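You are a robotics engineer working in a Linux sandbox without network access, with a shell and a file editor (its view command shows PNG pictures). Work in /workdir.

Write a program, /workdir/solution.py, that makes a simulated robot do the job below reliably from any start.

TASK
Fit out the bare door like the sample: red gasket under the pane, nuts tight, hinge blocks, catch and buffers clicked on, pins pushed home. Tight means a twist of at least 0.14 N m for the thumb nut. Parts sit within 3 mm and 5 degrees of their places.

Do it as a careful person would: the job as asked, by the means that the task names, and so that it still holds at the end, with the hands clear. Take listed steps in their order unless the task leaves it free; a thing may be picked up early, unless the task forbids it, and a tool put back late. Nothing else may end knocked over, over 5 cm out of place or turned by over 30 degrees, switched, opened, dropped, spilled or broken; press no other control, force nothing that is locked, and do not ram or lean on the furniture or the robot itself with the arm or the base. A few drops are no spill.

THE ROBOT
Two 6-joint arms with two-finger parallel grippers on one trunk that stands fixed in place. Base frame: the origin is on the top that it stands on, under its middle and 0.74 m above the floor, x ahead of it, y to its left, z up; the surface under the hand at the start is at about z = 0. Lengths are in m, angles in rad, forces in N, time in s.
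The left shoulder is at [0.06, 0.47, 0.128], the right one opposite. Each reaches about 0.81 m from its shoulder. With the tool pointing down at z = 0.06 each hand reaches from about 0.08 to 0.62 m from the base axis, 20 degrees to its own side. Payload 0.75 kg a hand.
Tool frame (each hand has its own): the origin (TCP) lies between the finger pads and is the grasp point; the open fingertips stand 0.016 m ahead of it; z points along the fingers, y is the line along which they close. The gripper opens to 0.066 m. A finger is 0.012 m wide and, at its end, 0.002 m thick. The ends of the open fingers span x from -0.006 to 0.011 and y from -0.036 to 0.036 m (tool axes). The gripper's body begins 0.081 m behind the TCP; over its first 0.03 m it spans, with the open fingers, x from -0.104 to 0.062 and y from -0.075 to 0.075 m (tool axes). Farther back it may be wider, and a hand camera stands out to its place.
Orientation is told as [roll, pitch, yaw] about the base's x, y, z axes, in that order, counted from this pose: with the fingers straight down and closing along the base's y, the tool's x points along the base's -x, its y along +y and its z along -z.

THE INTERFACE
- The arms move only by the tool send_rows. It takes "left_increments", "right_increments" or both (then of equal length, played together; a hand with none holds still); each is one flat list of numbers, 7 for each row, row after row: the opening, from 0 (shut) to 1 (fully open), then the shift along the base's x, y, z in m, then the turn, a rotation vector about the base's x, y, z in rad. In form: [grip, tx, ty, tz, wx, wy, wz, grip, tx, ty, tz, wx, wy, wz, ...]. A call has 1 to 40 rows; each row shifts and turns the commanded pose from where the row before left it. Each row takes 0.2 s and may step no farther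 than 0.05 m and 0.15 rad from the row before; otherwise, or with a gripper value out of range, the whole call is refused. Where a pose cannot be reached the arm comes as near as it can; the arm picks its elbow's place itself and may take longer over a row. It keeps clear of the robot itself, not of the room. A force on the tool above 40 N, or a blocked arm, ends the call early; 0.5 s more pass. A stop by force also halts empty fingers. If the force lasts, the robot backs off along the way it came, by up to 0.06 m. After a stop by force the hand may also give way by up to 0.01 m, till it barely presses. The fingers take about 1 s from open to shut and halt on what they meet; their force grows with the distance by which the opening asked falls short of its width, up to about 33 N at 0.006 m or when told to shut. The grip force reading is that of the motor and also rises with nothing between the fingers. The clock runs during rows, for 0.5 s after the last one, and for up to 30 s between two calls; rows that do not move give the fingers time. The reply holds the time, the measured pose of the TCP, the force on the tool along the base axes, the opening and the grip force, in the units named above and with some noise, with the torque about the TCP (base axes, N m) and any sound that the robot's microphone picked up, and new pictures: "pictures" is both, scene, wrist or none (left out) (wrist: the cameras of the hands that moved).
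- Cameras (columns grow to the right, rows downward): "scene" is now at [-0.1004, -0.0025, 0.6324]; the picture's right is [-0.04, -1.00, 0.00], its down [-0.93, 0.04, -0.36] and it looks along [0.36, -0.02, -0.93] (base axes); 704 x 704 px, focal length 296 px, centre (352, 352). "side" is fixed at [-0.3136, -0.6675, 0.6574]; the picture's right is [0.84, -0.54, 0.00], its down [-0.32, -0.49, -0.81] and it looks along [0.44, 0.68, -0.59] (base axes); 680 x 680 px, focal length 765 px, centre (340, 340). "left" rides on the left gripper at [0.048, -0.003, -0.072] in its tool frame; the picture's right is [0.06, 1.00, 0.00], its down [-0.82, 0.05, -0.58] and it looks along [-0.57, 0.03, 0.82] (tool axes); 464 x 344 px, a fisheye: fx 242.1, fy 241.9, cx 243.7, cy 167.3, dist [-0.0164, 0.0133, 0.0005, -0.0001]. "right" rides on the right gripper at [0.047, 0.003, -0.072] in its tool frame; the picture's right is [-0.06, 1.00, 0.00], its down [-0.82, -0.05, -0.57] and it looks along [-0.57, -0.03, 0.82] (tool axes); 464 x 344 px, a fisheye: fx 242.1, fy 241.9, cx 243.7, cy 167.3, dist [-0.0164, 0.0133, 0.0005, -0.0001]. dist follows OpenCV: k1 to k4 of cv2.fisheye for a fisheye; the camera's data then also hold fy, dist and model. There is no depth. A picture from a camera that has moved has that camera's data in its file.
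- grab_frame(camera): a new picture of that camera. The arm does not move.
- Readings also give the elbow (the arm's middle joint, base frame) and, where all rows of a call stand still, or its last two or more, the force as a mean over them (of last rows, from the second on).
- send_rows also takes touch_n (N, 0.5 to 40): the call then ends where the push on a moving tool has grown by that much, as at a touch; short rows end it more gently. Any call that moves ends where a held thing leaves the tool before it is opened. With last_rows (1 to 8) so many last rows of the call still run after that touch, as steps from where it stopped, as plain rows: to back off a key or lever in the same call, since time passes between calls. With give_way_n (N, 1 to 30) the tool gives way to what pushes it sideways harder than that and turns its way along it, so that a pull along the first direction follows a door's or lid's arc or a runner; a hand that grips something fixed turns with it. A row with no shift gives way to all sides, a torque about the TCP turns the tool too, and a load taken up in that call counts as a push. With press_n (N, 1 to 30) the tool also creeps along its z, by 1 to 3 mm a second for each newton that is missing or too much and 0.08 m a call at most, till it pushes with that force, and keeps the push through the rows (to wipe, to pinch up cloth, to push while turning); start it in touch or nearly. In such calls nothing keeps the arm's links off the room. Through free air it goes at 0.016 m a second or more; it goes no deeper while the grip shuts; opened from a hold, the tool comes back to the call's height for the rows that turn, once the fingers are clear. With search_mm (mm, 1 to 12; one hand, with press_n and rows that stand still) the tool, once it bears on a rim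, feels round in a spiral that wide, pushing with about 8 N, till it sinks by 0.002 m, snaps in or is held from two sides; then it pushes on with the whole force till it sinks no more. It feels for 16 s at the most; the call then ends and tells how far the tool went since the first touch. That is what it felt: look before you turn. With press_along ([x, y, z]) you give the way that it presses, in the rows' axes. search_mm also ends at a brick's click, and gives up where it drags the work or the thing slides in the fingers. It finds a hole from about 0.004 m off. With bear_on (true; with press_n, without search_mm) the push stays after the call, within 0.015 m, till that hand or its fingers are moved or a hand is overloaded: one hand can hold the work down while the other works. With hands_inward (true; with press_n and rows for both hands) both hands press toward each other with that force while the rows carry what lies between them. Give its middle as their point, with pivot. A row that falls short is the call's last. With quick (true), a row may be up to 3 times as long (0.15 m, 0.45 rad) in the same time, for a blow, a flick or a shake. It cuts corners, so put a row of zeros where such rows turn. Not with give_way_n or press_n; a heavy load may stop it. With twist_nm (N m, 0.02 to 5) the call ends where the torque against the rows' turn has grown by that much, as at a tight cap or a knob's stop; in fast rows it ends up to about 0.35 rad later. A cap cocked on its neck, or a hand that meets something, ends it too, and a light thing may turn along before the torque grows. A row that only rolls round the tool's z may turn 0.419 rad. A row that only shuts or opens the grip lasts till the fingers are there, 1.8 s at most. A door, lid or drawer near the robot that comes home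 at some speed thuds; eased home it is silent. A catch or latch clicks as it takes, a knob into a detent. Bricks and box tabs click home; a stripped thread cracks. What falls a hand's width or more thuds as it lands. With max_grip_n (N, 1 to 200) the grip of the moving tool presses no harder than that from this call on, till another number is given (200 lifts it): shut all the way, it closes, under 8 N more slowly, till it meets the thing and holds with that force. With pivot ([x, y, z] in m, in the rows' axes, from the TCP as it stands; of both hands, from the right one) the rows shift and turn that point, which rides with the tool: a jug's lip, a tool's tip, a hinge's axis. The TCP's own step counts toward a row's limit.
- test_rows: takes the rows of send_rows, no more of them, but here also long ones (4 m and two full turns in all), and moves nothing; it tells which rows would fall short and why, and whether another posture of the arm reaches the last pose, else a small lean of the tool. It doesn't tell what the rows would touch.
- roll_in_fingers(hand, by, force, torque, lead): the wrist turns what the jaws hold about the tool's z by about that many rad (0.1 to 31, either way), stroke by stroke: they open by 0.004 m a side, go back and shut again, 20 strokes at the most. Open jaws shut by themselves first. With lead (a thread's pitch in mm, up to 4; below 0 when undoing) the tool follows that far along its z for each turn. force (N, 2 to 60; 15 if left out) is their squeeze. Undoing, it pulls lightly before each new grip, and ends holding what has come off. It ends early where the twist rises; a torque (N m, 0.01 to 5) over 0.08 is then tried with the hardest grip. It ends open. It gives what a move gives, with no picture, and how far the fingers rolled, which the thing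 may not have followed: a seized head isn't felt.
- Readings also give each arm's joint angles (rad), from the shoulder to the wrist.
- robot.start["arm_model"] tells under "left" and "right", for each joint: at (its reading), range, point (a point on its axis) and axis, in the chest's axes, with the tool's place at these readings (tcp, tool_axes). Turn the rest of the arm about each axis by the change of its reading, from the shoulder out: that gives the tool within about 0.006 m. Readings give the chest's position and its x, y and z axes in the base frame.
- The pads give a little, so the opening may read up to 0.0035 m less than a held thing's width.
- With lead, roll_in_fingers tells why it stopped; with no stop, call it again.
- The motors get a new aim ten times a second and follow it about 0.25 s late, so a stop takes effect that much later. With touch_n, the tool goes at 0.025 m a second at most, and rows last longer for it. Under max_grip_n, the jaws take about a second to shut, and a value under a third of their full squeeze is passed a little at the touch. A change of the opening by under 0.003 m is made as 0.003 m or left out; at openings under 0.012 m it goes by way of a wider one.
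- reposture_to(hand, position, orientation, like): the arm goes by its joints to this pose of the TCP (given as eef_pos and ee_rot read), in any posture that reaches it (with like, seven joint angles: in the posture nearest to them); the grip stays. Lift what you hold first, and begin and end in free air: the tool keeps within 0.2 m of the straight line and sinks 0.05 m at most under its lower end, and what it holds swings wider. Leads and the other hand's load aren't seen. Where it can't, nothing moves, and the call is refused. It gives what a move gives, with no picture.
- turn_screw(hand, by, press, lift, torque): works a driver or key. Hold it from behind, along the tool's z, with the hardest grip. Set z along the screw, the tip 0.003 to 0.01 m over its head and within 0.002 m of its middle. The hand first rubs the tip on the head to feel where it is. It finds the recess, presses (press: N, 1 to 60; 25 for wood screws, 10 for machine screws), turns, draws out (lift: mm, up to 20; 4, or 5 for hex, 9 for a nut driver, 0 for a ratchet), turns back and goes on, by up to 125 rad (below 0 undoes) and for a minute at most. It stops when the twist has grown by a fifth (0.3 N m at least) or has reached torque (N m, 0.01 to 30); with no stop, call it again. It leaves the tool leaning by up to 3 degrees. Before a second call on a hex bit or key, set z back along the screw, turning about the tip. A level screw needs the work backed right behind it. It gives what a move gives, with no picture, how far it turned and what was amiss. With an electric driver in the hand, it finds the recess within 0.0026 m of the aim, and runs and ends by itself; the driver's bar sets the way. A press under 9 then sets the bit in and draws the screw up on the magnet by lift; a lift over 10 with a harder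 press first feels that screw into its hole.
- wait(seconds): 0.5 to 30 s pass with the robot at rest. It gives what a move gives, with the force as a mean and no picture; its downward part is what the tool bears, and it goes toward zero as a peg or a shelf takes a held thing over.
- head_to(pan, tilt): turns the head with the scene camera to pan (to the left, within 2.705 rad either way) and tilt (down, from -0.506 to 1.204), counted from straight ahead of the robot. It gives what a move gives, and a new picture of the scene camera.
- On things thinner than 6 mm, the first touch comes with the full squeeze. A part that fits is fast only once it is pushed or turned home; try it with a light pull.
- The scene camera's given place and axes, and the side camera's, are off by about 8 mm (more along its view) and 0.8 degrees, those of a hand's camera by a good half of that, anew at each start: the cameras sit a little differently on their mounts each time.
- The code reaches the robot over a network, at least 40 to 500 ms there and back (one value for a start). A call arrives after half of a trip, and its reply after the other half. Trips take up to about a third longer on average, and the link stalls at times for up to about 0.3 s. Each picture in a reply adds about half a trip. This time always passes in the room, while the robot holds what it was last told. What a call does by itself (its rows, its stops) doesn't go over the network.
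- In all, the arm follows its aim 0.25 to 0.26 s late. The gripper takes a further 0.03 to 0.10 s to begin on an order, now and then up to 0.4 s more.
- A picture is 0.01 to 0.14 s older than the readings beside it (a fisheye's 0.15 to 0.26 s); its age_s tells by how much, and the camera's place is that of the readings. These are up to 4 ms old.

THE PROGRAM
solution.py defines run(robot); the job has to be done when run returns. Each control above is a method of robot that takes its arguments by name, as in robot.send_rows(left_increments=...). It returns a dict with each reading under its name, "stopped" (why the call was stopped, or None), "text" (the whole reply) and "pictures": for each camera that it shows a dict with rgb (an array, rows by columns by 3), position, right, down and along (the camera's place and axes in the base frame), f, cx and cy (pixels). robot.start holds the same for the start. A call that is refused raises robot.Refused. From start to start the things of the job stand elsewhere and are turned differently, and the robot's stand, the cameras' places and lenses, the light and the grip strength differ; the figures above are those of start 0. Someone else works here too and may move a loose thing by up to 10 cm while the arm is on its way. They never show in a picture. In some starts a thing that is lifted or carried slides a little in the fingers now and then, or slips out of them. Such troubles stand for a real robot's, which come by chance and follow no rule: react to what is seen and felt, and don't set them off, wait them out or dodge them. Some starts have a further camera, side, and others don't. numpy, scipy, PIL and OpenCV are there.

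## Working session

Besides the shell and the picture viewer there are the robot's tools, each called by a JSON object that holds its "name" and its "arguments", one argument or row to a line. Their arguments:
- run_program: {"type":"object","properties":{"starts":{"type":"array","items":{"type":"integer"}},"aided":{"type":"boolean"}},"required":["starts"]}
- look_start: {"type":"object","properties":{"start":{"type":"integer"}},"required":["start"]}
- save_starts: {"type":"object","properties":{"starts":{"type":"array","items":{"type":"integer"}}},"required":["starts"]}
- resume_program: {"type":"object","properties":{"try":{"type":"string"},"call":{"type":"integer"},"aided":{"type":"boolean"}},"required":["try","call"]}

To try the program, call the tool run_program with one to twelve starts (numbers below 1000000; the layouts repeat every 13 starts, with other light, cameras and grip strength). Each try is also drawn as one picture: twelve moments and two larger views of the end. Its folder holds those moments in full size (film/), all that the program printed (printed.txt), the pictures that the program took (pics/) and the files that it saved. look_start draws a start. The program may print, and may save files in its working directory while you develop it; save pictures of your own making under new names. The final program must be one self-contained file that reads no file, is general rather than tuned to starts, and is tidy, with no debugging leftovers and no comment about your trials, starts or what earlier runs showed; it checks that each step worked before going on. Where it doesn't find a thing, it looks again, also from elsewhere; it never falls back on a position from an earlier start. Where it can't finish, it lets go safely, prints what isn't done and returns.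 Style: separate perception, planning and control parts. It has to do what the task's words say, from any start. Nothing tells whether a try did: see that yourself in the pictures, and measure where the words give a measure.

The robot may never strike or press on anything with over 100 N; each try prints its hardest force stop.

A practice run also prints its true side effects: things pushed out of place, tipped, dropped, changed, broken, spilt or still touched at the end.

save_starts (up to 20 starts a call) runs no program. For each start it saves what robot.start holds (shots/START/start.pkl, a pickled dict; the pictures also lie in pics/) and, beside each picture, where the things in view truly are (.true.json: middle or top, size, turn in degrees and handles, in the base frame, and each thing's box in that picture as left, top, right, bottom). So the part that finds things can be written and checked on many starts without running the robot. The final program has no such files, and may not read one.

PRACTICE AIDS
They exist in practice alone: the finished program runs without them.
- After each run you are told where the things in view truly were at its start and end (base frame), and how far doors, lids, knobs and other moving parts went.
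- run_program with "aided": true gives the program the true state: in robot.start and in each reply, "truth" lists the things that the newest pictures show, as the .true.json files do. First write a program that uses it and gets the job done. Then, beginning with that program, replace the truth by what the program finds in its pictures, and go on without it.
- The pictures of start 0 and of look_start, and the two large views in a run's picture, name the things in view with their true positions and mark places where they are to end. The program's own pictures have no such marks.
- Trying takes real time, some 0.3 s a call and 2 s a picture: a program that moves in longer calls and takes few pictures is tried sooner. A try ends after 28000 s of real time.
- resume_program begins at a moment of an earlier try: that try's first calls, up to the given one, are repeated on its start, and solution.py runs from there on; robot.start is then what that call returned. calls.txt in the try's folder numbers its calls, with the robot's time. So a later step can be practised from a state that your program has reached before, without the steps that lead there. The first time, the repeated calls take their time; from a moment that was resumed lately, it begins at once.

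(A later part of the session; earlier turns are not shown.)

```bash
cd /workdir; wc -l src/*.py; cat src/10_base.py src/20_view.py
```

```text
   214 src/10_base.py
   282 src/20_view.py
   124 src/30_calib.py
   151 src/35_parts.py
   239 src/40_plan.py
   287 src/50_control.py
   167 src/60_skills.py
   544 src/65_fitter.py
   131 src/70_job.py
  2139 total
"""Fit out the bare housing door like the sample.

Perception  finds the door and the parts in pictures, and learns from the door's rim and from the
            fingers where each hand and its camera truly are.
Planning    chooses the hand, its turn and a free spot to pass a part over.
Control     moves the soft arms to true poses, and picks, places, screws and pushes.

Poses are 4 x 4 matrices. The door's frame has x along the door, y toward its hinges and z up from the bench.
"""
from copy import copy
from dataclasses import dataclass, replace
from itertools import product

import cv2
import numpy as np
from scipy.spatial.transform import Rotation

cv2.setNumThreads(1)

SIDES = ("left", "right")
UP = np.array([0.0, 0.0, 1.0])


class Trouble(Exception):
    """A step did not work out."""


# ======================================================================================================
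# Geometry
# ======================================================================================================

def turn_matrix(vector):
    return cv2.Rodrigues(np.asarray(vector, float))[0]


def turn_vector(matrix):
    return Rotation.from_matrix(matrix).as_rotvec()


def frame(place=(0, 0, 0), turn=(0, 0, 0)):
    """A pose from a place and either a rotation vector or a rotation matrix."""
    pose = np.eye(4)
    pose[:3, :3] = turn if np.ndim(turn) == 2 else turn_matrix(turn)
    pose[:3, 3] = place
    return pose


def flat(x, y, z=0.0, yaw=0.0):
    return frame((x, y, z), (0, 0, yaw))


def inverse(pose):
    return frame(-pose[:3, :3].T @ pose[:3, 3], pose[:3, :3].T)


def apply(pose, points):
    return np.asarray(points) @ pose[:3, :3].T + pose[:3, 3]


def raised(pose, height):
    return frame((0, 0, height)) @ pose


def nudged(pose, twist):
    """The pose shifted and turned about its own origin, along the outer axes."""
    return frame(pose[:3, 3] + twist[:3], turn_matrix(twist[3:]) @ pose[:3, :3])


def gap(start, goal):
    """The twist that nudges start to goal."""
    return np.r_[goal[:3, 3] - start[:3, 3], turn_vector(goal[:3, :3] @ start[:3, :3].T)]


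def yaw_of(pose):
    return np.arctan2(pose[1, 0], pose[0, 0])


def wrap(angle, period=2 * np.pi):
    return (angle + period / 2) % period - period / 2


def length(vector):
    return np.linalg.norm(vector, axis=-1)


def unit(vectors):
    return vectors / (length(vectors)[..., None] + 1e-12)


def slopes(function, at, step=1e-6):
    """A function's value and its Jacobian."""
    value = function(at)
    return value, np.stack([(function(at + step * e) - value) / step for e in np.eye(len(at))], 1)


FINGERS_DOWN = frame(turn=np.diag([-1.0, 1.0, -1.0]))


def hand_pose(x, y, z, yaw):
    """Fingers straight down; the camera looks along the heading yaw."""
    return flat(x, y, z, yaw) @ FINGERS_DOWN


class Chain:
    """The joints of one arm, as its motors read them."""

    MOVING = [0, 1, 3, 4, 5, 6]

    def __init__(self, start, side):
        model, chest = start["arm_model"][side], np.array(start["chest position"])
        self.zero = np.array(model["at"])[self.MOVING]
        self.limits = np.array(model["range"])[self.MOVING].T + [[0.03], [-0.03]]
        self.points = np.array(model["point"])[self.MOVING] + chest
        self.axes = unit(np.array(model["axis"])[self.MOVING])
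        axes = Rotation.from_matrix(np.array(model["tool_axes"]).T).as_matrix()
        self.tool = frame(np.array(model["tcp"]) + chest, axes)
        self.shoulder = self.points[1]

    def walk(self, joints):
        """The tool's pose and its Jacobian."""
        turn, shift, points, axes = np.eye(3), np.zeros(3), [], []
        for point, axis, angle in zip(self.points, self.axes, joints - self.zero):
            points.append(turn @ point + shift)
            axes.append(turn @ axis)
            turn = turn @ turn_matrix(axis * angle)
            shift = points[-1] - turn @ point
        pose = frame(shift, turn) @ self.tool
        return pose, np.vstack([np.cross(axes, pose[:3, 3] - np.array(points)).T, np.array(axes).T])

    def pose(self, joints):
        return self.walk(joints)[0]

    def solve(self, goal, joints):
        """The joints, near the given ones, that bring the tool to the goal or close to it."""
        joints = np.array(joints, float)
        for _ in range(40):
            pose, jacobian = self.walk(joints)
            error = gap(pose, goal)
            if np.abs(error).max() < 1e-6:
                break
            step = np.linalg.solve(jacobian.T @ jacobian + 1e-6 * np.eye(6), jacobian.T @ error)
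            joints += step / max(1.0, np.abs(step).max() / 0.4)
            joints[2] = max(joints[2], 0.3)
        return joints


# ======================================================================================================
# What the things look like
# ======================================================================================================

DOOR_HALF = np.array([0.125, 0.07])
WINDOW_HALF = np.array([0.05, 0.02])
FLOOR_Z, RIM_Z, STUD_Z = 0.002, 0.0145, 0.032
TIP = 0.016                 # the fingertips stand this far ahead of the TCP
FULL_OPENING = 0.066

# Straight edges of a finger's outline in the tool frame, y from its inner face: tip, back and ridge.
FINGER_EDGES = 1e-3 * np.array([[[6.0, -0.3, 19.6], [-3.0, 0.13, 13.3]],
                                [[-3.0, 0.33, 11.4], [-21.6, 5.52, -38.9]],
                                [[8.7, 2.97, 13.2], [15.9, 18.9, -23.2]]])


@dataclass(frozen=True)
class Kind:
    """A kind of part. Its frame lies in the middle of its foot, with x along its length."""
    name: str
    paint: str
    size: tuple
    tips: float             # how far above its foot the fingertips stand when they hold it
    rest: float = 0.0       # the height of its foot on its wooden rack, if it has one
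    round: bool = False
    layers: tuple = ((1, 0), (1, 1))    # the scale and the relative height of the sections that show

    @property
    def bodies(self):
        """The corners of the convex bodies that make up its outline."""
        half, height = np.array(self.size[:2]) / 2, self.size[2]
        angles = np.linspace(0, 2 * np.pi, 32, endpoint=False)
        circle = np.c_[np.cos(angles), np.sin(angles)]
        if self is PIN:
            return [np.vstack([np.c_[np.full(32, x), circle * radius + [0, half[1]]] for x in ends])
                    for radius, ends in ((half[1], (-PIN_HEAD / 2, PIN_HEAD / 2)), (0.0028, (PIN_HEAD / 2, PIN_TIP)))]
        ring = (circle if self.round else np.array([[1, 1], [-1, 1], [-1, -1], [1, -1]])) * half
        return [np.vstack([np.c_[ring * scale, np.full(len(ring), share * height)] for scale, share in self.layers])]

    def lying_on(self, ground):
        """Its height and tilt on a ground of this paint."""
        if ground == "wood":
            return frame((0, 0, self.rest))
        return frame((0, 0, GROUNDS[ground]), (0, PIN_DROOP * (self is PIN), 0))


GROUNDS = {"mat": 0.0, "steel": FLOOR_Z, "green": 0.012}    # heights of the bench, the door's floor and its pane
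PIN_HEAD, PIN_TIP = 0.012, 0.044    # a pin's frame lies under the middle of its head, x toward its tip
PIN_DROOP = 0.08                    # the tilt of a pin that lies on a flat ground

GASKET = Kind("gasket", "red", (0.116, 0.052, 0.004), 0.0, rest=0.016)
PANE = Kind("pane", "green", (0.116, 0.052, 0.006), 0.001, rest=0.016)
BAR = Kind("glazing bar", "blue", (0.104, 0.020, 0.008), 0.002)
NUT = Kind("thumb nut", "brass", (0.020, 0.020, 0.014), 0.004, round=True, layers=((1, 0.95), (1, 1)))
BLOCK = Kind("hinge block", "black", (0.024, 0.018, 0.033), 0.016)
CATCH = Kind("catch", "white", (0.036, 0.014, 0.018), 0.006)
BUFFER = Kind("buffer", "black", (0.015, 0.015, 0.018), 0.007, round=True, layers=((1, 0), (1, 0.8), (0.8, 1)))
PIN = Kind("hinge pin", "chrome", (0.050, 0.012, 0.012), 0.002, rest=0.014)
KINDS = (GASKET, PANE, BAR, NUT, BLOCK, CATCH, BUFFER, PIN)


@dataclass(eq=False)
class Part:
    """A loose part, and the paint of the ground that it lies on."""
    kind: Kind
    pose: np.ndarray
    ground: str
    propped: bool = False   # it rests on other things, at the height and tilt of its pose


# ======================================================================================================
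# Perception: pictures
# ======================================================================================================

class View:
    """A picture with its lens, the pose it was taken from, and its colours sorted by paint."""

    def __init__(self, picture):
        self.rgb = picture["rgb"].astype(np.float32)
        self.focal = np.array([picture["f"], picture.get("fy", picture["f"])])
        self.centre = np.array([picture["cx"], picture["cy"]])
        self.fisheye = np.array(picture["dist"]) if picture.get("model") == "fisheye" else None
        axes = np.array([picture["right"], picture["down"], picture["along"]]).T
        self.pose = frame(picture["position"], Rotation.from_matrix(axes).as_matrix())
        self.clear = np.ones(self.rgb.shape[:2], np.float32)    # 0 where the robot's own fingers are
        self.paints = {}

    def project(self, points, pose=None):
        pose = self.pose if pose is None else pose
        local = (np.asarray(points) - pose[:3, 3]) @ pose[:3, :3]
        if self.fisheye is None:
            return local[..., :2] / np.maximum(local[..., 2:], 1e-3) * self.focal + self.centre
        radius = length(local[..., :2]) + 1e-12
        angle = np.arctan2(radius, local[..., 2])
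        bent = angle * np.polyval(np.r_[self.fisheye[::-1], 1], np.minimum(angle, 1.5) ** 2)
        return local[..., :2] * (bent / radius)[..., None] * self.focal + self.centre

    def shows(self, pixels, margin=3):
        size = np.array(self.rgb.shape[1::-1])
        return np.all((pixels > margin) & (pixels < size - 1 - margin), axis=-1)

    @staticmethod
    def sample(image, pixels):
        grid = np.clip(pixels, -9, 9999).reshape(len(pixels), -1, 2).astype(np.float32)
        values = cv2.remap(image, grid[..., 0], grid[..., 1], cv2.INTER_LINEAR)
        return values.reshape(pixels.shape[:-1] + image.shape[2:])

    def paint(self, name):
        """Where the picture shows this paint, from 0 to 1."""
        if not self.paints:
            self.paints = sort_paints(self.rgb)
        return self.paints[name]

    def level(self, name):
        """An image that falls where one steps off a thing of this paint."""
        red, green, blue = np.moveaxis(self.rgb, -1, 0)
        if name == "chrome":
            return self.rgb.min(-1) - self.rgb.max(-1)
        return {"steel": red, "white": red, "black": -green, "brass": red - blue, "blue": blue - green,
                "red": red - green, "green": green - np.maximum(red, blue)}[name]

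    def trace(self, pixels, normals, reach, paint, beyond=None):
        """Follow each outward normal to where the paint ends. Gives these pixels and which were found."""
        steps = np.arange(-reach - 5, reach + 5.01, 0.5)
        across = normals[:, ::-1] * [1, -1]
        line = pixels[:, None] + steps[None, :, None] * normals[:, None]

        def profile(image):
            return sum(self.sample(image, line + k * across[:, None]) for k in (-1, 0, 1)) / 3

        def window(values, first, last):
            return np.mean([values[:, spots + k] for k in range(first, last + 1)], 0)

        spots = np.arange(10, len(steps) - 10)
        inner = profile(self.paint(paint))
        outer = profile(self.paint(beyond)) if beyond else 1 - inner
        level = profile(np.ascontiguousarray(self.level(paint)))
        fall = window(level, -2, -1) - window(level, 1, 2)
        fitting = np.minimum(1, 2.5 * window(inner, -6, -1)) * window(outer, 4, 8)
        merit = np.where(fitting > 0.7, np.clip(fall, 0, None) ** 0.5, 0) / (1 + (steps[spots] / reach) ** 2)
        rows, best = np.arange(len(pixels)), merit.argmax(1)
        near = spots[best][:, None] + np.arange(-5, 5)
        drop = np.maximum(level[rows[:, None], near] - level[rows[:, None], near + 1], 0)
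        drop = np.maximum(drop - 0.4 * drop.max(1, keepdims=True), 0) + 1e-9
        found = pixels + ((drop * (steps[near] + 0.25)).sum(1) / drop.sum(1))[:, None] * normals
        clear = np.minimum(self.sample(self.clear, found), self.sample(self.clear, found + 2 * normals)) > 0.99
        return found, (merit.max(1) > 0) & (fall[rows, best] > 8) & self.shows(found) & clear

    def outline(self, kind, pose):
        """The convex outline, in pixels, of a part at this pose."""
        return cv2.convexHull(self.project(apply(pose, np.vstack(kind.bodies))).astype(np.float32))[:, 0]

    def without(self, kind, pose):
        """This view with a part blanked out."""
        view = copy(self)
        cover = cv2.fillConvexPoly(np.zeros_like(self.clear), np.round(self.outline(kind, pose)).astype(np.int32), 1)
        view.clear = self.clear * (1 - cv2.dilate(cover, np.ones((7, 7), np.uint8)))
        return view

    def normals(self, points, along, outward, pose=None):
        """Pixels of points on edges, and the edges' outward normals in the picture."""
        pixels = self.project(points, pose)
        normals = unit((self.project(points + 1e-4 * along, pose) - pixels)[:, ::-1] * [1, -1])
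        side = np.sum(normals * (self.project(points + 1e-4 * outward, pose) - pixels), 1)
        return pixels, normals * np.where(side < 0, -1, 1)[:, None]


def sort_paints(rgb):
    """Masks of the paints on the bench, judged against the green of its mat."""
    red, green, blue = np.moveaxis(cv2.GaussianBlur(rgb, (0, 0), 0.7), -1, 0)
    greenness = (green - red) / (green + red + 8)
    blueness = (blue - green) / (blue + green + 8)
    matlike = (greenness > 0.1) & (greenness < 0.42) & (blueness > -0.22) & (blueness < -0.02) & (green > 55)
    enough = matlike.sum() > 300
    mat_green = np.median(green[matlike]) if enough else 125.0
    mat_greenness = np.median(greenness[matlike]) if enough else 0.25
    mat_blueness = np.median(blueness[matlike]) if enough else -0.12
    greenish = greenness > 0.55 * mat_greenness
    blue_paint = (blueness > 0.1) & (greenness > 0.1) & (blue > 0.45 * mat_green)
    green_paint = greenish & (blueness < mat_blueness - 0.11) & (green > 0.4 * mat_green)
    black = (green < 0.42 * mat_green) | (~greenish & (green < 0.9 * mat_green))
    warm = (greenness < 0.08) & (red - blue > 0.16 * red + 8)
    red_paint = (greenness < -0.16) & (red - green > 1.2 * (green - blue) + 8)
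    grey = ~greenish & ~warm & ~blue_paint
    masks = {"mat": greenish & ~blue_paint & ~green_paint & (green > 0.36 * mat_green),
             "steel": grey & (green > 0.55 * mat_green),
             "white": ~greenish & ~blue_paint & (green > 0.6 * mat_green) & (red - blue < 0.25 * red + 8),
             "black": black & ~warm & ~blue_paint & ~green_paint,
             "chrome": grey,
             "colour": ~grey,
             "wood": warm & ~red_paint,
             "brass": (warm & ~red_paint) | (grey & (green > 1.15 * mat_green)),
             "red": red_paint,
             "blue": blue_paint,
             "green": green_paint}
    return {name: mask.astype(np.float32) for name, mask in masks.items()}


def bench_grid(centre, half, cell):
    """Points of a level grid: rows run along x, columns along y."""
    x, y = (c + np.arange(-round(h / cell), round(h / cell) + 1) * cell for c, h in zip(centre, half))
    return np.stack(np.meshgrid(x, y, [0.0], indexing="ij"), -1)[:, :, 0]


def door_edges(window):
    """Points on the door's rim, and on its window: places, directions, outward normals, side numbers."""
    rows = []
    outlines = [(DOOR_HALF, RIM_Z, 1, 0.002)] + [(WINDOW_HALF, FLOOR_Z, -1, 0.005)] * window
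    for half, height, facing, corner in outlines:
        for axis in (0, 1):
            for sign in (1, -1):
                along, outward = np.eye(3)[1 - axis], np.eye(3)[axis] * sign
                number = rows[-1][-1] + 1 if rows else 0
                for s in np.arange(corner - half[1 - axis], half[1 - axis] - corner + 1e-9, 0.002):
                    place = outward * half[axis] + along * s + UP * height
                    rows.append(np.r_[place, along, outward * facing, number])
    rows = np.array(rows)
    return rows[:, :3], rows[:, 3:6], rows[:, 6:9], rows[:, 9].astype(int)


def search_door(view, centre, reach, yaws):
    """The door's likeliest pose within reach of centre, and how much of its rim was seen (0 to 1)."""
    cell = 0.002
    grid = bench_grid(centre, np.array(reach) + 0.16, cell)
    pixels = view.project(grid + UP * RIM_Z)
    steel, mat = (view.sample(view.paint(name), pixels) for name in ("steel", "mat"))
    points, _, outward, _ = door_edges(window=False)
    best = (-1.0, None)
    for yaw in yaws:
        score = -0.5
        for image, offset in ((steel - mat, -0.005), (mat - steel, 0.005)):
            template = np.zeros((161, 161), np.float32)
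            cells = np.round(apply(flat(0, 0, 0, yaw), points + offset * outward) / cell).astype(int) + 80
            np.add.at(template, (cells[:, 0], cells[:, 1]), 0.5 / len(points))
            score = score + 0.25 + cv2.matchTemplate(image, template, cv2.TM_CCORR)
        row, column = np.unravel_index(score.argmax(), score.shape)
        if score.max() > best[0]:
            best = (score.max(), flat(*grid[row + 80, column + 80, :2], 0, yaw))
    return best[1], best[0]


def finger_edges(width):
    """Points on the outline of both fingers in the tool frame, as door_edges gives them."""
    rows = []
    for sign in (-1, 1):
        for (a, b), count, outward in zip(FINGER_EDGES, (6, 24, 20), ((0, -1, 0), (0, -1, 0), (1, 0, 0))):
            mirror, number = np.array([1, sign, 1]), rows[-1][-1] + 1 if rows else 0
            for s in np.linspace(0, 1, count):
                place = (a + s * (b - a) + [0, width / 2, 0]) * mirror
                rows.append(np.r_[place, unit(b - a) * mirror, outward * mirror, number])
    rows = np.array(rows)
    return rows[:, :3], rows[:, 3:6], rows[:, 6:9], rows[:, 9].astype(int)


def finger_cover(view, mount, width):
    """1 where a hand's camera sees past the fingers, 0 on them and on the hand behind them."""
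    clear = cv2.circle(np.zeros(view.rgb.shape[:2], np.uint8), view.centre.astype(int).tolist(), 245, 1, -1)
    _, back, ridge = FINGER_EDGES
    knuckle = 1e-3 * np.array([[18, 25, -31], [23, 28, -37], [23, 200, -38], [-20, 200, -80]])
    corners = np.vstack([back[::-1], [[-0.0013, 0, TIP], [0.0082, 0, TIP]], ridge, knuckle,
                         [[-0.04, 0, -0.08], [-0.04, -width / 2, -0.062], [-0.025, 0.006, -0.048]]])
    outline = np.vstack([np.linspace(a, b, 8) for a, b in zip(corners, np.roll(corners, -1, 0))])
    for sign in (-1, 1):
        pixels = view.project((outline + [0, width / 2, 0]) * [1, sign, 1], mount)
        cv2.fillPoly(clear, [np.round(pixels).astype(np.int32)], 0)
    return cv2.erode(clear, np.ones((3, 3), np.uint8)).astype(np.float32)


def robust_fit(misfit, groups, mean, covariance, start, blur):
    """Most likely values for edge misfits (pixels) and a Gaussian prior; also their covariance.

    All points share an unknown bias, and each group another one; points far off count for little."""
    count, biases = len(mean), groups.max() + 2
    member = np.c_[np.eye(biases - 1)[groups], np.ones(len(groups))]
    prior = np.diag(np.r_[np.zeros(count), np.full(biases - 1, 0.3 ** -2), 0.6 ** -2])
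    prior[:count, :count] = np.linalg.inv(covariance)
    values, centre = np.r_[start, np.zeros(biases)], np.r_[mean, np.zeros(biases)]
    for scale in (2 * blur, blur, blur):
        errors, jacobian = misfit(values[:count])
        errors, jacobian = errors + member @ values[count:], np.hstack([jacobian, member])
        weights = 1 / (scale ** 2 + errors ** 2)
        information = jacobian.T @ (jacobian * weights[:, None]) + prior
        values = values - np.linalg.solve(information, jacobian.T @ (weights * errors) + prior @ (values - centre))
    return values[:count], np.linalg.inv(information)[:count, :count], misfit(values[:count])[0] + values[-1]


def part_edges(kind, eye):
    """Points on a part's outline as seen from a place in its own frame, as door_edges gives them."""
    bodies = kind.bodies
    ahead = unit(np.vstack(bodies).mean(0) - eye)
    across = np.linalg.svd(ahead[None])[2][1:]

    def flatten(points):
        return (1e3 * ((points - eye) @ across.T) / ((points - eye) @ ahead)[..., None]).astype(np.float32)

    hulls = [body[cv2.convexHull(flatten(body), returnPoints=False)[:, 0]] for body in bodies]
    rows, spacing = [], max(0.0007, kind.size[1] / 30)
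    for number, hull in enumerate(hulls):
        others = [flatten(other) for other in hulls if other is not hull]
        for a, b in zip(hull, np.roll(hull, -1, 0)):
            count = max(1, int(length(b - a) / spacing))
            shares = (np.arange(count) + 0.5) / count
            direction = flatten(b) - flatten(a)
            group = 8 * number + int(np.round(np.arctan2(*direction) / (np.pi / 4))) % 8
            for point in a + shares[:, None] * (b - a):
                if all(cv2.pointPolygonTest(other, flatten(point).tolist(), True) < -8 for other in others):
                    rows.append(np.r_[point, unit(b - a), point - bodies[number].mean(0), group])
    rows = np.array(rows)
    if kind is NUT:     # its knurled side mirrors what is round it, so the top's near edge is not sure to show
        rows = rows[np.sum(unit(rows[:, 6:8]) * unit(eye - rows[:, :3])[:, :2], 1) < 0.12]
    return rows[:, :3], rows[:, 3:6], rows[:, 6:9], rows[:, 9].astype(int)


@dataclass
class Fit:
    """Values at which a model's edges fall where a picture shows them."""
    values: np.ndarray
    covariance: np.ndarray
    surprise: float         # their squared distance from the prior, in its own spreads
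    shown: np.ndarray       # how many points of each side are in clear view
    support: np.ndarray     # how many of them agree

    @property
    def share(self):
        return self.support.sum() / max(self.shown.sum(), 1)


def fit_edges(view, edges, camera_of, mean, covariance, paint, beyond, reaches, least):
    """Fit values, for which camera_of gives the camera's pose in the model's frame. None if it is not seen."""
    points, along, outward, groups = edges
    values = mean
    for reach in reaches:
        pixels, normals = view.normals(points, along, outward, camera_of(values))
        found, seen = view.trace(pixels, normals, reach, paint, beyond)
        if seen.sum() < least:
            return None

        def misfit(at):
            camera = camera_of(at)
            errors, by_twist = slopes(lambda twist: np.sum(
                (view.project(points[seen], nudged(camera, twist)) - found[seen]) * normals[seen], 1), np.zeros(6))
            return errors, by_twist @ slopes(lambda x: gap(camera, camera_of(x)), at)[1]

        values, narrowed, errors = robust_fit(misfit, groups[seen], mean, covariance, values, max(0.5, reach / 6))
    close = np.abs(errors) < 1.4
    if close.sum() < max(least, 0.6 * len(close)):
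        return None
    in_view = view.shows(pixels) & (view.sample(view.clear, pixels + 2 * normals) > 0.99)
    return Fit(values, narrowed, (values - mean) @ np.linalg.solve(covariance, values - mean),
               *(np.bincount(some, minlength=groups.max() + 1) for some in (groups[in_view], groups[seen][close])))
```

```bash
cd /workdir; cat src/30_calib.py src/35_parts.py
```

```text
# ======================================================================================================
# Perception: where the hands, their cameras and the door truly are
# ======================================================================================================

class Calibration:
    """A Kalman filter over each arm's joint errors, its camera's mount, the door's pose and that of a part."""

    OFFSETS, SAG, MOUNT, DRIFT = slice(0, 6), 6, slice(7, 13), slice(13, 19)
    ARM_SPREAD = np.r_[0.02, 0.015, 0.015, 0.04, 0.04, 0.04, 0.01, [0.005] * 3, [0.007] * 3,
                       [0.0006] * 3, [0.003] * 3]
    DOOR, PART = np.arange(38, 41), np.arange(41, 44)

    def __init__(self, start):
        self.chains = {side: Chain(start, side) for side in SIDES}
        self.slots = {side: np.arange(19) + 19 * i for i, side in enumerate(SIDES)}
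        self.mounts = {side: inverse(read_pose(start, side)) @ View(start["pictures"][side]).pose for side in SIDES}
        self.state = np.zeros(44)
        self.covariance = np.diag(np.r_[self.ARM_SPREAD, self.ARM_SPREAD, np.ones(6)] ** 2)
        self.window_open = True

    @property
    def door(self):
        return self.place(self.DOOR)

    def place(self, thing):
        x, y, yaw = self.state[thing]
        return flat(x, y, 0, yaw)

    def assume(self, thing, pose, spread, turn):
        """Begin anew with the door or a part at about this pose."""
        self.state[thing] = pose[0, 3], pose[1, 3], yaw_of(pose)
        self.covariance[thing] = self.covariance[:, thing] = 0
        self.doubt(thing, spread, turn)

    def doubt(self, thing, spread, turn):
        self.covariance[thing, thing] += np.array([spread, spread, turn]) ** 2

    def travelled(self, side, joint_change):
        """The small posture-bound part of the error is forgotten as the arm moves on."""
        keep = np.exp(-length(joint_change * [1, 1, 1, 1, 1, 0.3]) / 0.6 - 0.01)
        drift = self.slots[side][self.DRIFT]
        self.state[drift] *= keep
        self.covariance[drift] *= keep
        self.covariance[:, drift] *= keep
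        self.covariance[drift, drift] += (1 - keep ** 2) * self.ARM_SPREAD[self.DRIFT] ** 2

    def joint_errors(self, own, joints):
        stretch = np.sin(joints[1] + 0.2) + np.sin(joints[1] + joints[2]) - 1.5
        return own[self.OFFSETS] + own[self.SAG] * stretch * np.eye(6)[1]

    def tool(self, side, joints, own=None):
        own = self.state[self.slots[side]] if own is None else own
        return nudged(self.chains[side].pose(joints + self.joint_errors(own, joints)), own[self.DRIFT])

    def mount(self, side, own=None):
        own = self.state[self.slots[side]] if own is None else own
        return nudged(self.mounts[side], own[self.MOUNT])

    def camera(self, side, joints):
        return self.tool(side, joints) @ self.mount(side)

    def joints_for(self, side, goal, near):
        """The joint readings at which the tool truly stands at the goal."""
        own = self.state[self.slots[side]]
        true = self.chains[side].solve(nudged(goal, -own[self.DRIFT]), near + self.joint_errors(own, near))
        return true - self.joint_errors(own, true - self.joint_errors(own, near))

    def adopt(self, slots, values, covariance):
        """Take over sharper values for some slots of the state, and let the rest follow."""
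        spread = self.covariance[np.ix_(slots, slots)]
        gain = self.covariance[:, slots] @ np.linalg.inv(spread)
        self.state = self.state + gain @ (values - self.state[slots])
        self.covariance = self.covariance - gain @ (spread - covariance) @ gain.T
        self.covariance = (self.covariance + self.covariance.T) / 2

    def learn(self, view, slots, edges, camera_of, *looks, plausible=lambda fit: True):
        """Fit some slots of the state to a picture. None if it does not show what is expected."""
        fit = fit_edges(view, edges, camera_of, self.state[slots], self.covariance[np.ix_(slots, slots)], *looks)
        self.last = fit  #DEV
        if fit is None or fit.surprise > 50 or not plausible(fit):
            return None
        self.adopt(slots, fit.values, fit.covariance)
        return fit

    def learn_fingers(self, view, side, width):
        return self.learn(view, self.slots[side][self.MOUNT], finger_edges(width),
                          lambda twist: nudged(self.mounts[side], twist), "black", None, (30, 20, 10, 5, 3), 60)

    def seen_from(self, side, joints, thing, lie=np.eye(4)):
        """The slots on which the camera's pose in a thing's frame depends, and that pose as their function."""
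        def camera_of(values):
            camera = self.tool(side, joints, values[:19]) @ self.mount(side, values[:19])
            return inverse(flat(*values[19:21], 0, values[21]) @ lie) @ camera

        return np.r_[self.slots[side], thing], camera_of

    def learn_roughly(self, side, joints, seen):
        """Take in that the door seems to stand at about this pose to a hand's camera."""
        slots, camera_of = self.seen_from(side, joints, self.DOOR)
        camera, spread = self.camera(side, joints), self.covariance[np.ix_(slots, slots)]
        error, rates = slopes(lambda values: gap(seen, camera @ inverse(camera_of(values)))[[0, 1, 5]], self.state[slots])
        gain = spread @ rates.T @ np.linalg.inv(rates @ spread @ rates.T + np.diag([0.004, 0.004, 0.03]) ** 2)
        self.adopt(slots, self.state[slots] - gain @ error, spread - gain @ rates @ spread)

    def learn_door(self, view, side, joints, reaches=(8, 4, 3)):
        def whole(fit):
            shown, support = (counts[:4].reshape(2, 2).sum(1) for counts in (fit.shown, fit.support))
            return not np.any((shown >= 25) & (support < 0.15 * shown))

        slots, camera_of = self.seen_from(side, joints, self.DOOR)
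        return self.learn(view, slots, door_edges(self.window_open), camera_of, "steel", "mat", reaches, 30,
                          plausible=whole)

    def learn_part(self, view, side, joints, kind, lie):
        slots, camera_of = self.seen_from(side, joints, self.PART, lie)
        edges = part_edges(kind, camera_of(self.state[slots])[:3, 3])
        return self.learn(view, slots, edges, camera_of, kind.paint, None, (6, 3, 2), 0.25 * len(edges[0]))


def read_pose(reply, side):
    turn = Rotation.from_euler("xyz", reply[side + "_ee_rot"]).as_matrix()
    return frame(reply[side + "_eef_pos"], turn) @ FINGERS_DOWN


# ======================================================================================================
# Perception: the loose parts and the bench
# ======================================================================================================

def footprints(view, kind, centre, half, cell, height):
    """Outlines on the bench, in m, of the spots above which a thing of this paint and height may stand."""
    grid = bench_grid(centre, half, cell)
    image = view.paint(kind.paint) * view.clear
    levels = {PIN: (0.5,), NUT: (0.9,)}.get(kind, (0.1, 0.5, 0.9))
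    cover = 1.0
    for level in levels:
        pixels = view.project(grid + UP * (height + level * kind.size[2]))
        cover = np.minimum(cover, view.sample(image, pixels) * view.shows(pixels, 0))
    mask = (cover > 0.4).astype(np.uint8)
    bridge = max(1, int((0.006 if kind in (GASKET, PANE) else 0.002) / cell / 2)) * 2 + 1
    mask = cv2.morphologyEx(mask, cv2.MORPH_CLOSE, np.ones((bridge, bridge), np.uint8))
    contours, nesting = cv2.findContours(mask, cv2.RETR_CCOMP, cv2.CHAIN_APPROX_NONE)
    return [grid[contour[:, 0, 1], contour[:, 0, 0], :2] for number, contour in enumerate(contours)
            if len(contour) > 8 and nesting[0, number, 3] < 0]


def head_first(middle, outline):
    """The frame of a pin, from the pose of its middle and its outline."""
    local = apply(inverse(middle), np.c_[outline, np.zeros(len(outline))])
    ends = [np.ptp(local[sign * local[:, 0] > 0.008, 1]) for sign in (-1, 1)]
    return middle @ flat(0, 0, 0, 0 if ends[0] > ends[1] else np.pi) @ flat((PIN_HEAD - PIN.size[0]) / 2, 0)


def ground_round(view, kind, pose, grounds):
    """The paint that surrounds a part in the picture, or None if it is none of the grounds."""
    hull = view.outline(kind, pose)
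    ring = np.vstack([np.linspace(a, b, 2 + int(length(b - a)))[1:] for a, b in zip(hull, np.roll(hull, -1, 0))])
    ring = ring + 5 * unit(ring - hull.mean(0))
    clear = view.sample(view.clear, ring) * view.shows(ring, 0)
    shares = [np.sum(view.sample(view.paint(ground), ring) * clear) / (clear.sum() + 1) for ground in grounds]
    return grounds[np.argmax(shares)] if max(shares) > 0.35 and sum(shares) > 0.55 else None


def spot_parts(view, kind, centre, half, grounds=("mat",)):
    """The parts of a kind that a picture shows within a rectangle, roughly placed, the best match first."""
    grounds = [ground for ground in grounds + ("wood",) * bool(kind.rest) if ground != kind.paint]
    blur = length(view.pose[:3, 3] - np.r_[centre, 0]) / view.focal[0]
    cell, found = float(np.clip(blur / 2, 0.0005, 0.001)), []
    glare = 1.6 * blur * (kind.paint in ("white", "chrome"))
    for ground in grounds:
        lie = kind.lying_on(ground)
        for outline in footprints(view, kind, centre, np.array(half) + kind.size[0] / 2, cell, lie[2, 3]):
            middle, sides, angle = cv2.minAreaRect((1e3 * outline).astype(np.float32))
            size = np.array(kind.size[:2])
            misfit = length((np.sort(sides)[::-1] / 1e3 + cell - glare - size) / (0.0012 + blur + 0.04 * size))
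            if misfit < 2.2:
                pose = flat(*np.array(middle) / 1e3, 0, np.radians(angle) + np.pi / 2 * (sides[1] > sides[0]))
                pose = (head_first(pose, outline) if kind is PIN else pose) @ lie
                if ground_round(view, kind, pose, grounds) == ground:
                    found.append((misfit, Part(kind, pose, ground)))
    return [part for _, part in sorted(found, key=lambda entry: entry[0])]


def fit_pose(view, kind, pose, spread, reaches=(5, 3, 2)):
    """How a part truly lies, as a twist along its own axes from the pose where it is thought to be."""
    def camera_of(twist):
        return inverse(pose @ nudged(np.eye(4), twist)) @ view.pose

    edges = part_edges(kind, camera_of(np.zeros(6))[:3, 3])
    spread = np.r_[spread[:5], 1e-4 if kind.round else spread[5]]
    beyond = "colour" if kind is CATCH else None    # its dark magnet strips are no edges
    return fit_edges(view, edges, camera_of, np.zeros(6), np.diag(spread ** 2), kind.paint, beyond, reaches,
                     0.12 * len(edges[0]))


def pin_shortfall(view, home):
    """How far a pin stands short of its home pose, by where the streaks on its chrome end.

    None if the pin or its block is not there."""
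    axis, radius, step = home @ frame((0, 0, PIN.size[2] / 2)), PIN.size[2] / 2, 0.0005
    block = view.project(apply(axis, np.linspace((0.009, 0, 0), (0.02, 0, 0), 12)))
    if view.sample(view.paint(BLOCK.paint), block).mean() < 0.7:
        return None
    facing = unit(apply(inverse(axis), view.pose[:3, 3]) * [0, 1, 1])
    across = np.arange(-10, 11)[:, None] * step
    arc = across * np.cross(facing, (1, 0, 0)) + np.sqrt(radius ** 2 - across ** 2) * facing
    backs = np.arange(-0.006, 0.046, step)
    grey = view.sample(view.rgb.mean(-1), view.project(apply(axis, arc - backs[:, None, None] * [1, 0, 0])))
    streaks = np.abs(np.diff(grey, 2, axis=1)).sum(1)
    ends = np.arange(16, len(backs) - 8)
    before, after = (np.array([streaks[first:first + 8].mean() for first in firsts]) for firsts in (ends - 8, ends))
    best = np.argmax((before - after) / (after + 0.3 * streaks.max()))
    return backs[ends[best]] - PIN_HEAD / 2 if before[best] > max(100, 2.5 * after[best]) else None


def on_door(door, points, margin=0.0):
    return np.all(np.abs(apply(inverse(door), points)[..., :2]) < DOOR_HALF + margin, axis=-1)


class Bench:
    """What the head's camera shows: the loose parts and the stand of the sample."""

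    CENTRE, HALF = (0.19, 0.0), (0.29, 0.48)

    def __init__(self, picture, door):
        view = View(picture)
        self.camera = self.true_camera(view, door)
        self.parts = []
        self.update(picture, door)
        view.pose = self.camera
        self.stand = self.find_stand(view, door)

    @staticmethod
    def true_camera(view, door):
        """The camera's pose, corrected by the door's rim."""
        seen = search_door(view, door[:2, 3], (0.04, 0.04), yaw_of(door) + np.radians(np.arange(-4, 5)))[0]
        rough = frame((door - seen)[:3, 3]) @ view.pose
        fit = fit_edges(view, door_edges(window=False), lambda twist: inverse(door) @ nudged(rough, twist), np.zeros(6),
                        np.diag([0.008, 0.008, 0.02, 0.015, 0.015, 0.03]) ** 2, "steel", "mat", (5, 3, 2), 100)
        return nudged(rough, fit.values) if fit else rough

    def patches(self, view, paint, height):
        """The points on the bench, patch by patch, above which a paint shows at some height."""
        grid = bench_grid(self.CENTRE, self.HALF, 0.002)
        mask = (view.sample(view.paint(paint), view.project(grid + UP * height)) > 0.5).astype(np.uint8)
        count, labels = cv2.connectedComponents(cv2.morphologyEx(mask, cv2.MORPH_OPEN, np.ones((3, 3), np.uint8)))
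        return [grid[labels == label] for label in range(1, count)]

    def find_stand(self, view, door):
        """The front edge (x) and the two sides (y) of the white stand behind the door."""
        points = np.vstack([patch for patch in self.patches(view, "white", RIM_Z) if len(patch) > 1500])
        behind = (points[:, 0] > door[0, 3] + 0.05) & (np.abs(points[:, 1] - door[1, 3]) < 0.3)
        points = points[behind & ~on_door(door, points, 0.008)]
        if len(points) < 500:
            return door[0, 3] + 0.13, door[1, 3] - 0.2, door[1, 3] + 0.2
        front = np.percentile(points[:, 0], 1)
        return front, *np.percentile(points[points[:, 0] < front + 0.04, 1], (1, 99))

    def update(self, picture, door):
        """List the parts beside the door. Pins are too thin to be made out from here, but their cradle is not."""
        view = View(picture)
        view.pose = self.camera
        parts = [part for kind in KINDS if kind is not PIN for part in spot_parts(view, kind, self.CENTRE, self.HALF)]
        for patch in self.patches(view, "wood", 0.004):
            if all(65 < side < 125 for side in cv2.minAreaRect((1e3 * patch[:, :2]).astype(np.float32))[1]):
                parts += [Part(PIN, frame(patch.mean(0)) @ PIN.lying_on("wood"), "wood") for _ in range(2)]
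        self.parts = [part for part in parts if not on_door(door, part.pose[:3, 3])]

    def forget(self, part):
        """Strike the listed part that is likeliest to be this one."""
        near = [other for other in self.parts
                if other.kind is part.kind and length((other.pose - part.pose)[:2, 3]) < 0.12]
        if near and part.ground in ("mat", "wood"):
            self.parts.remove(min(near, key=lambda other: length((other.pose - part.pose)[:2, 3])))
```

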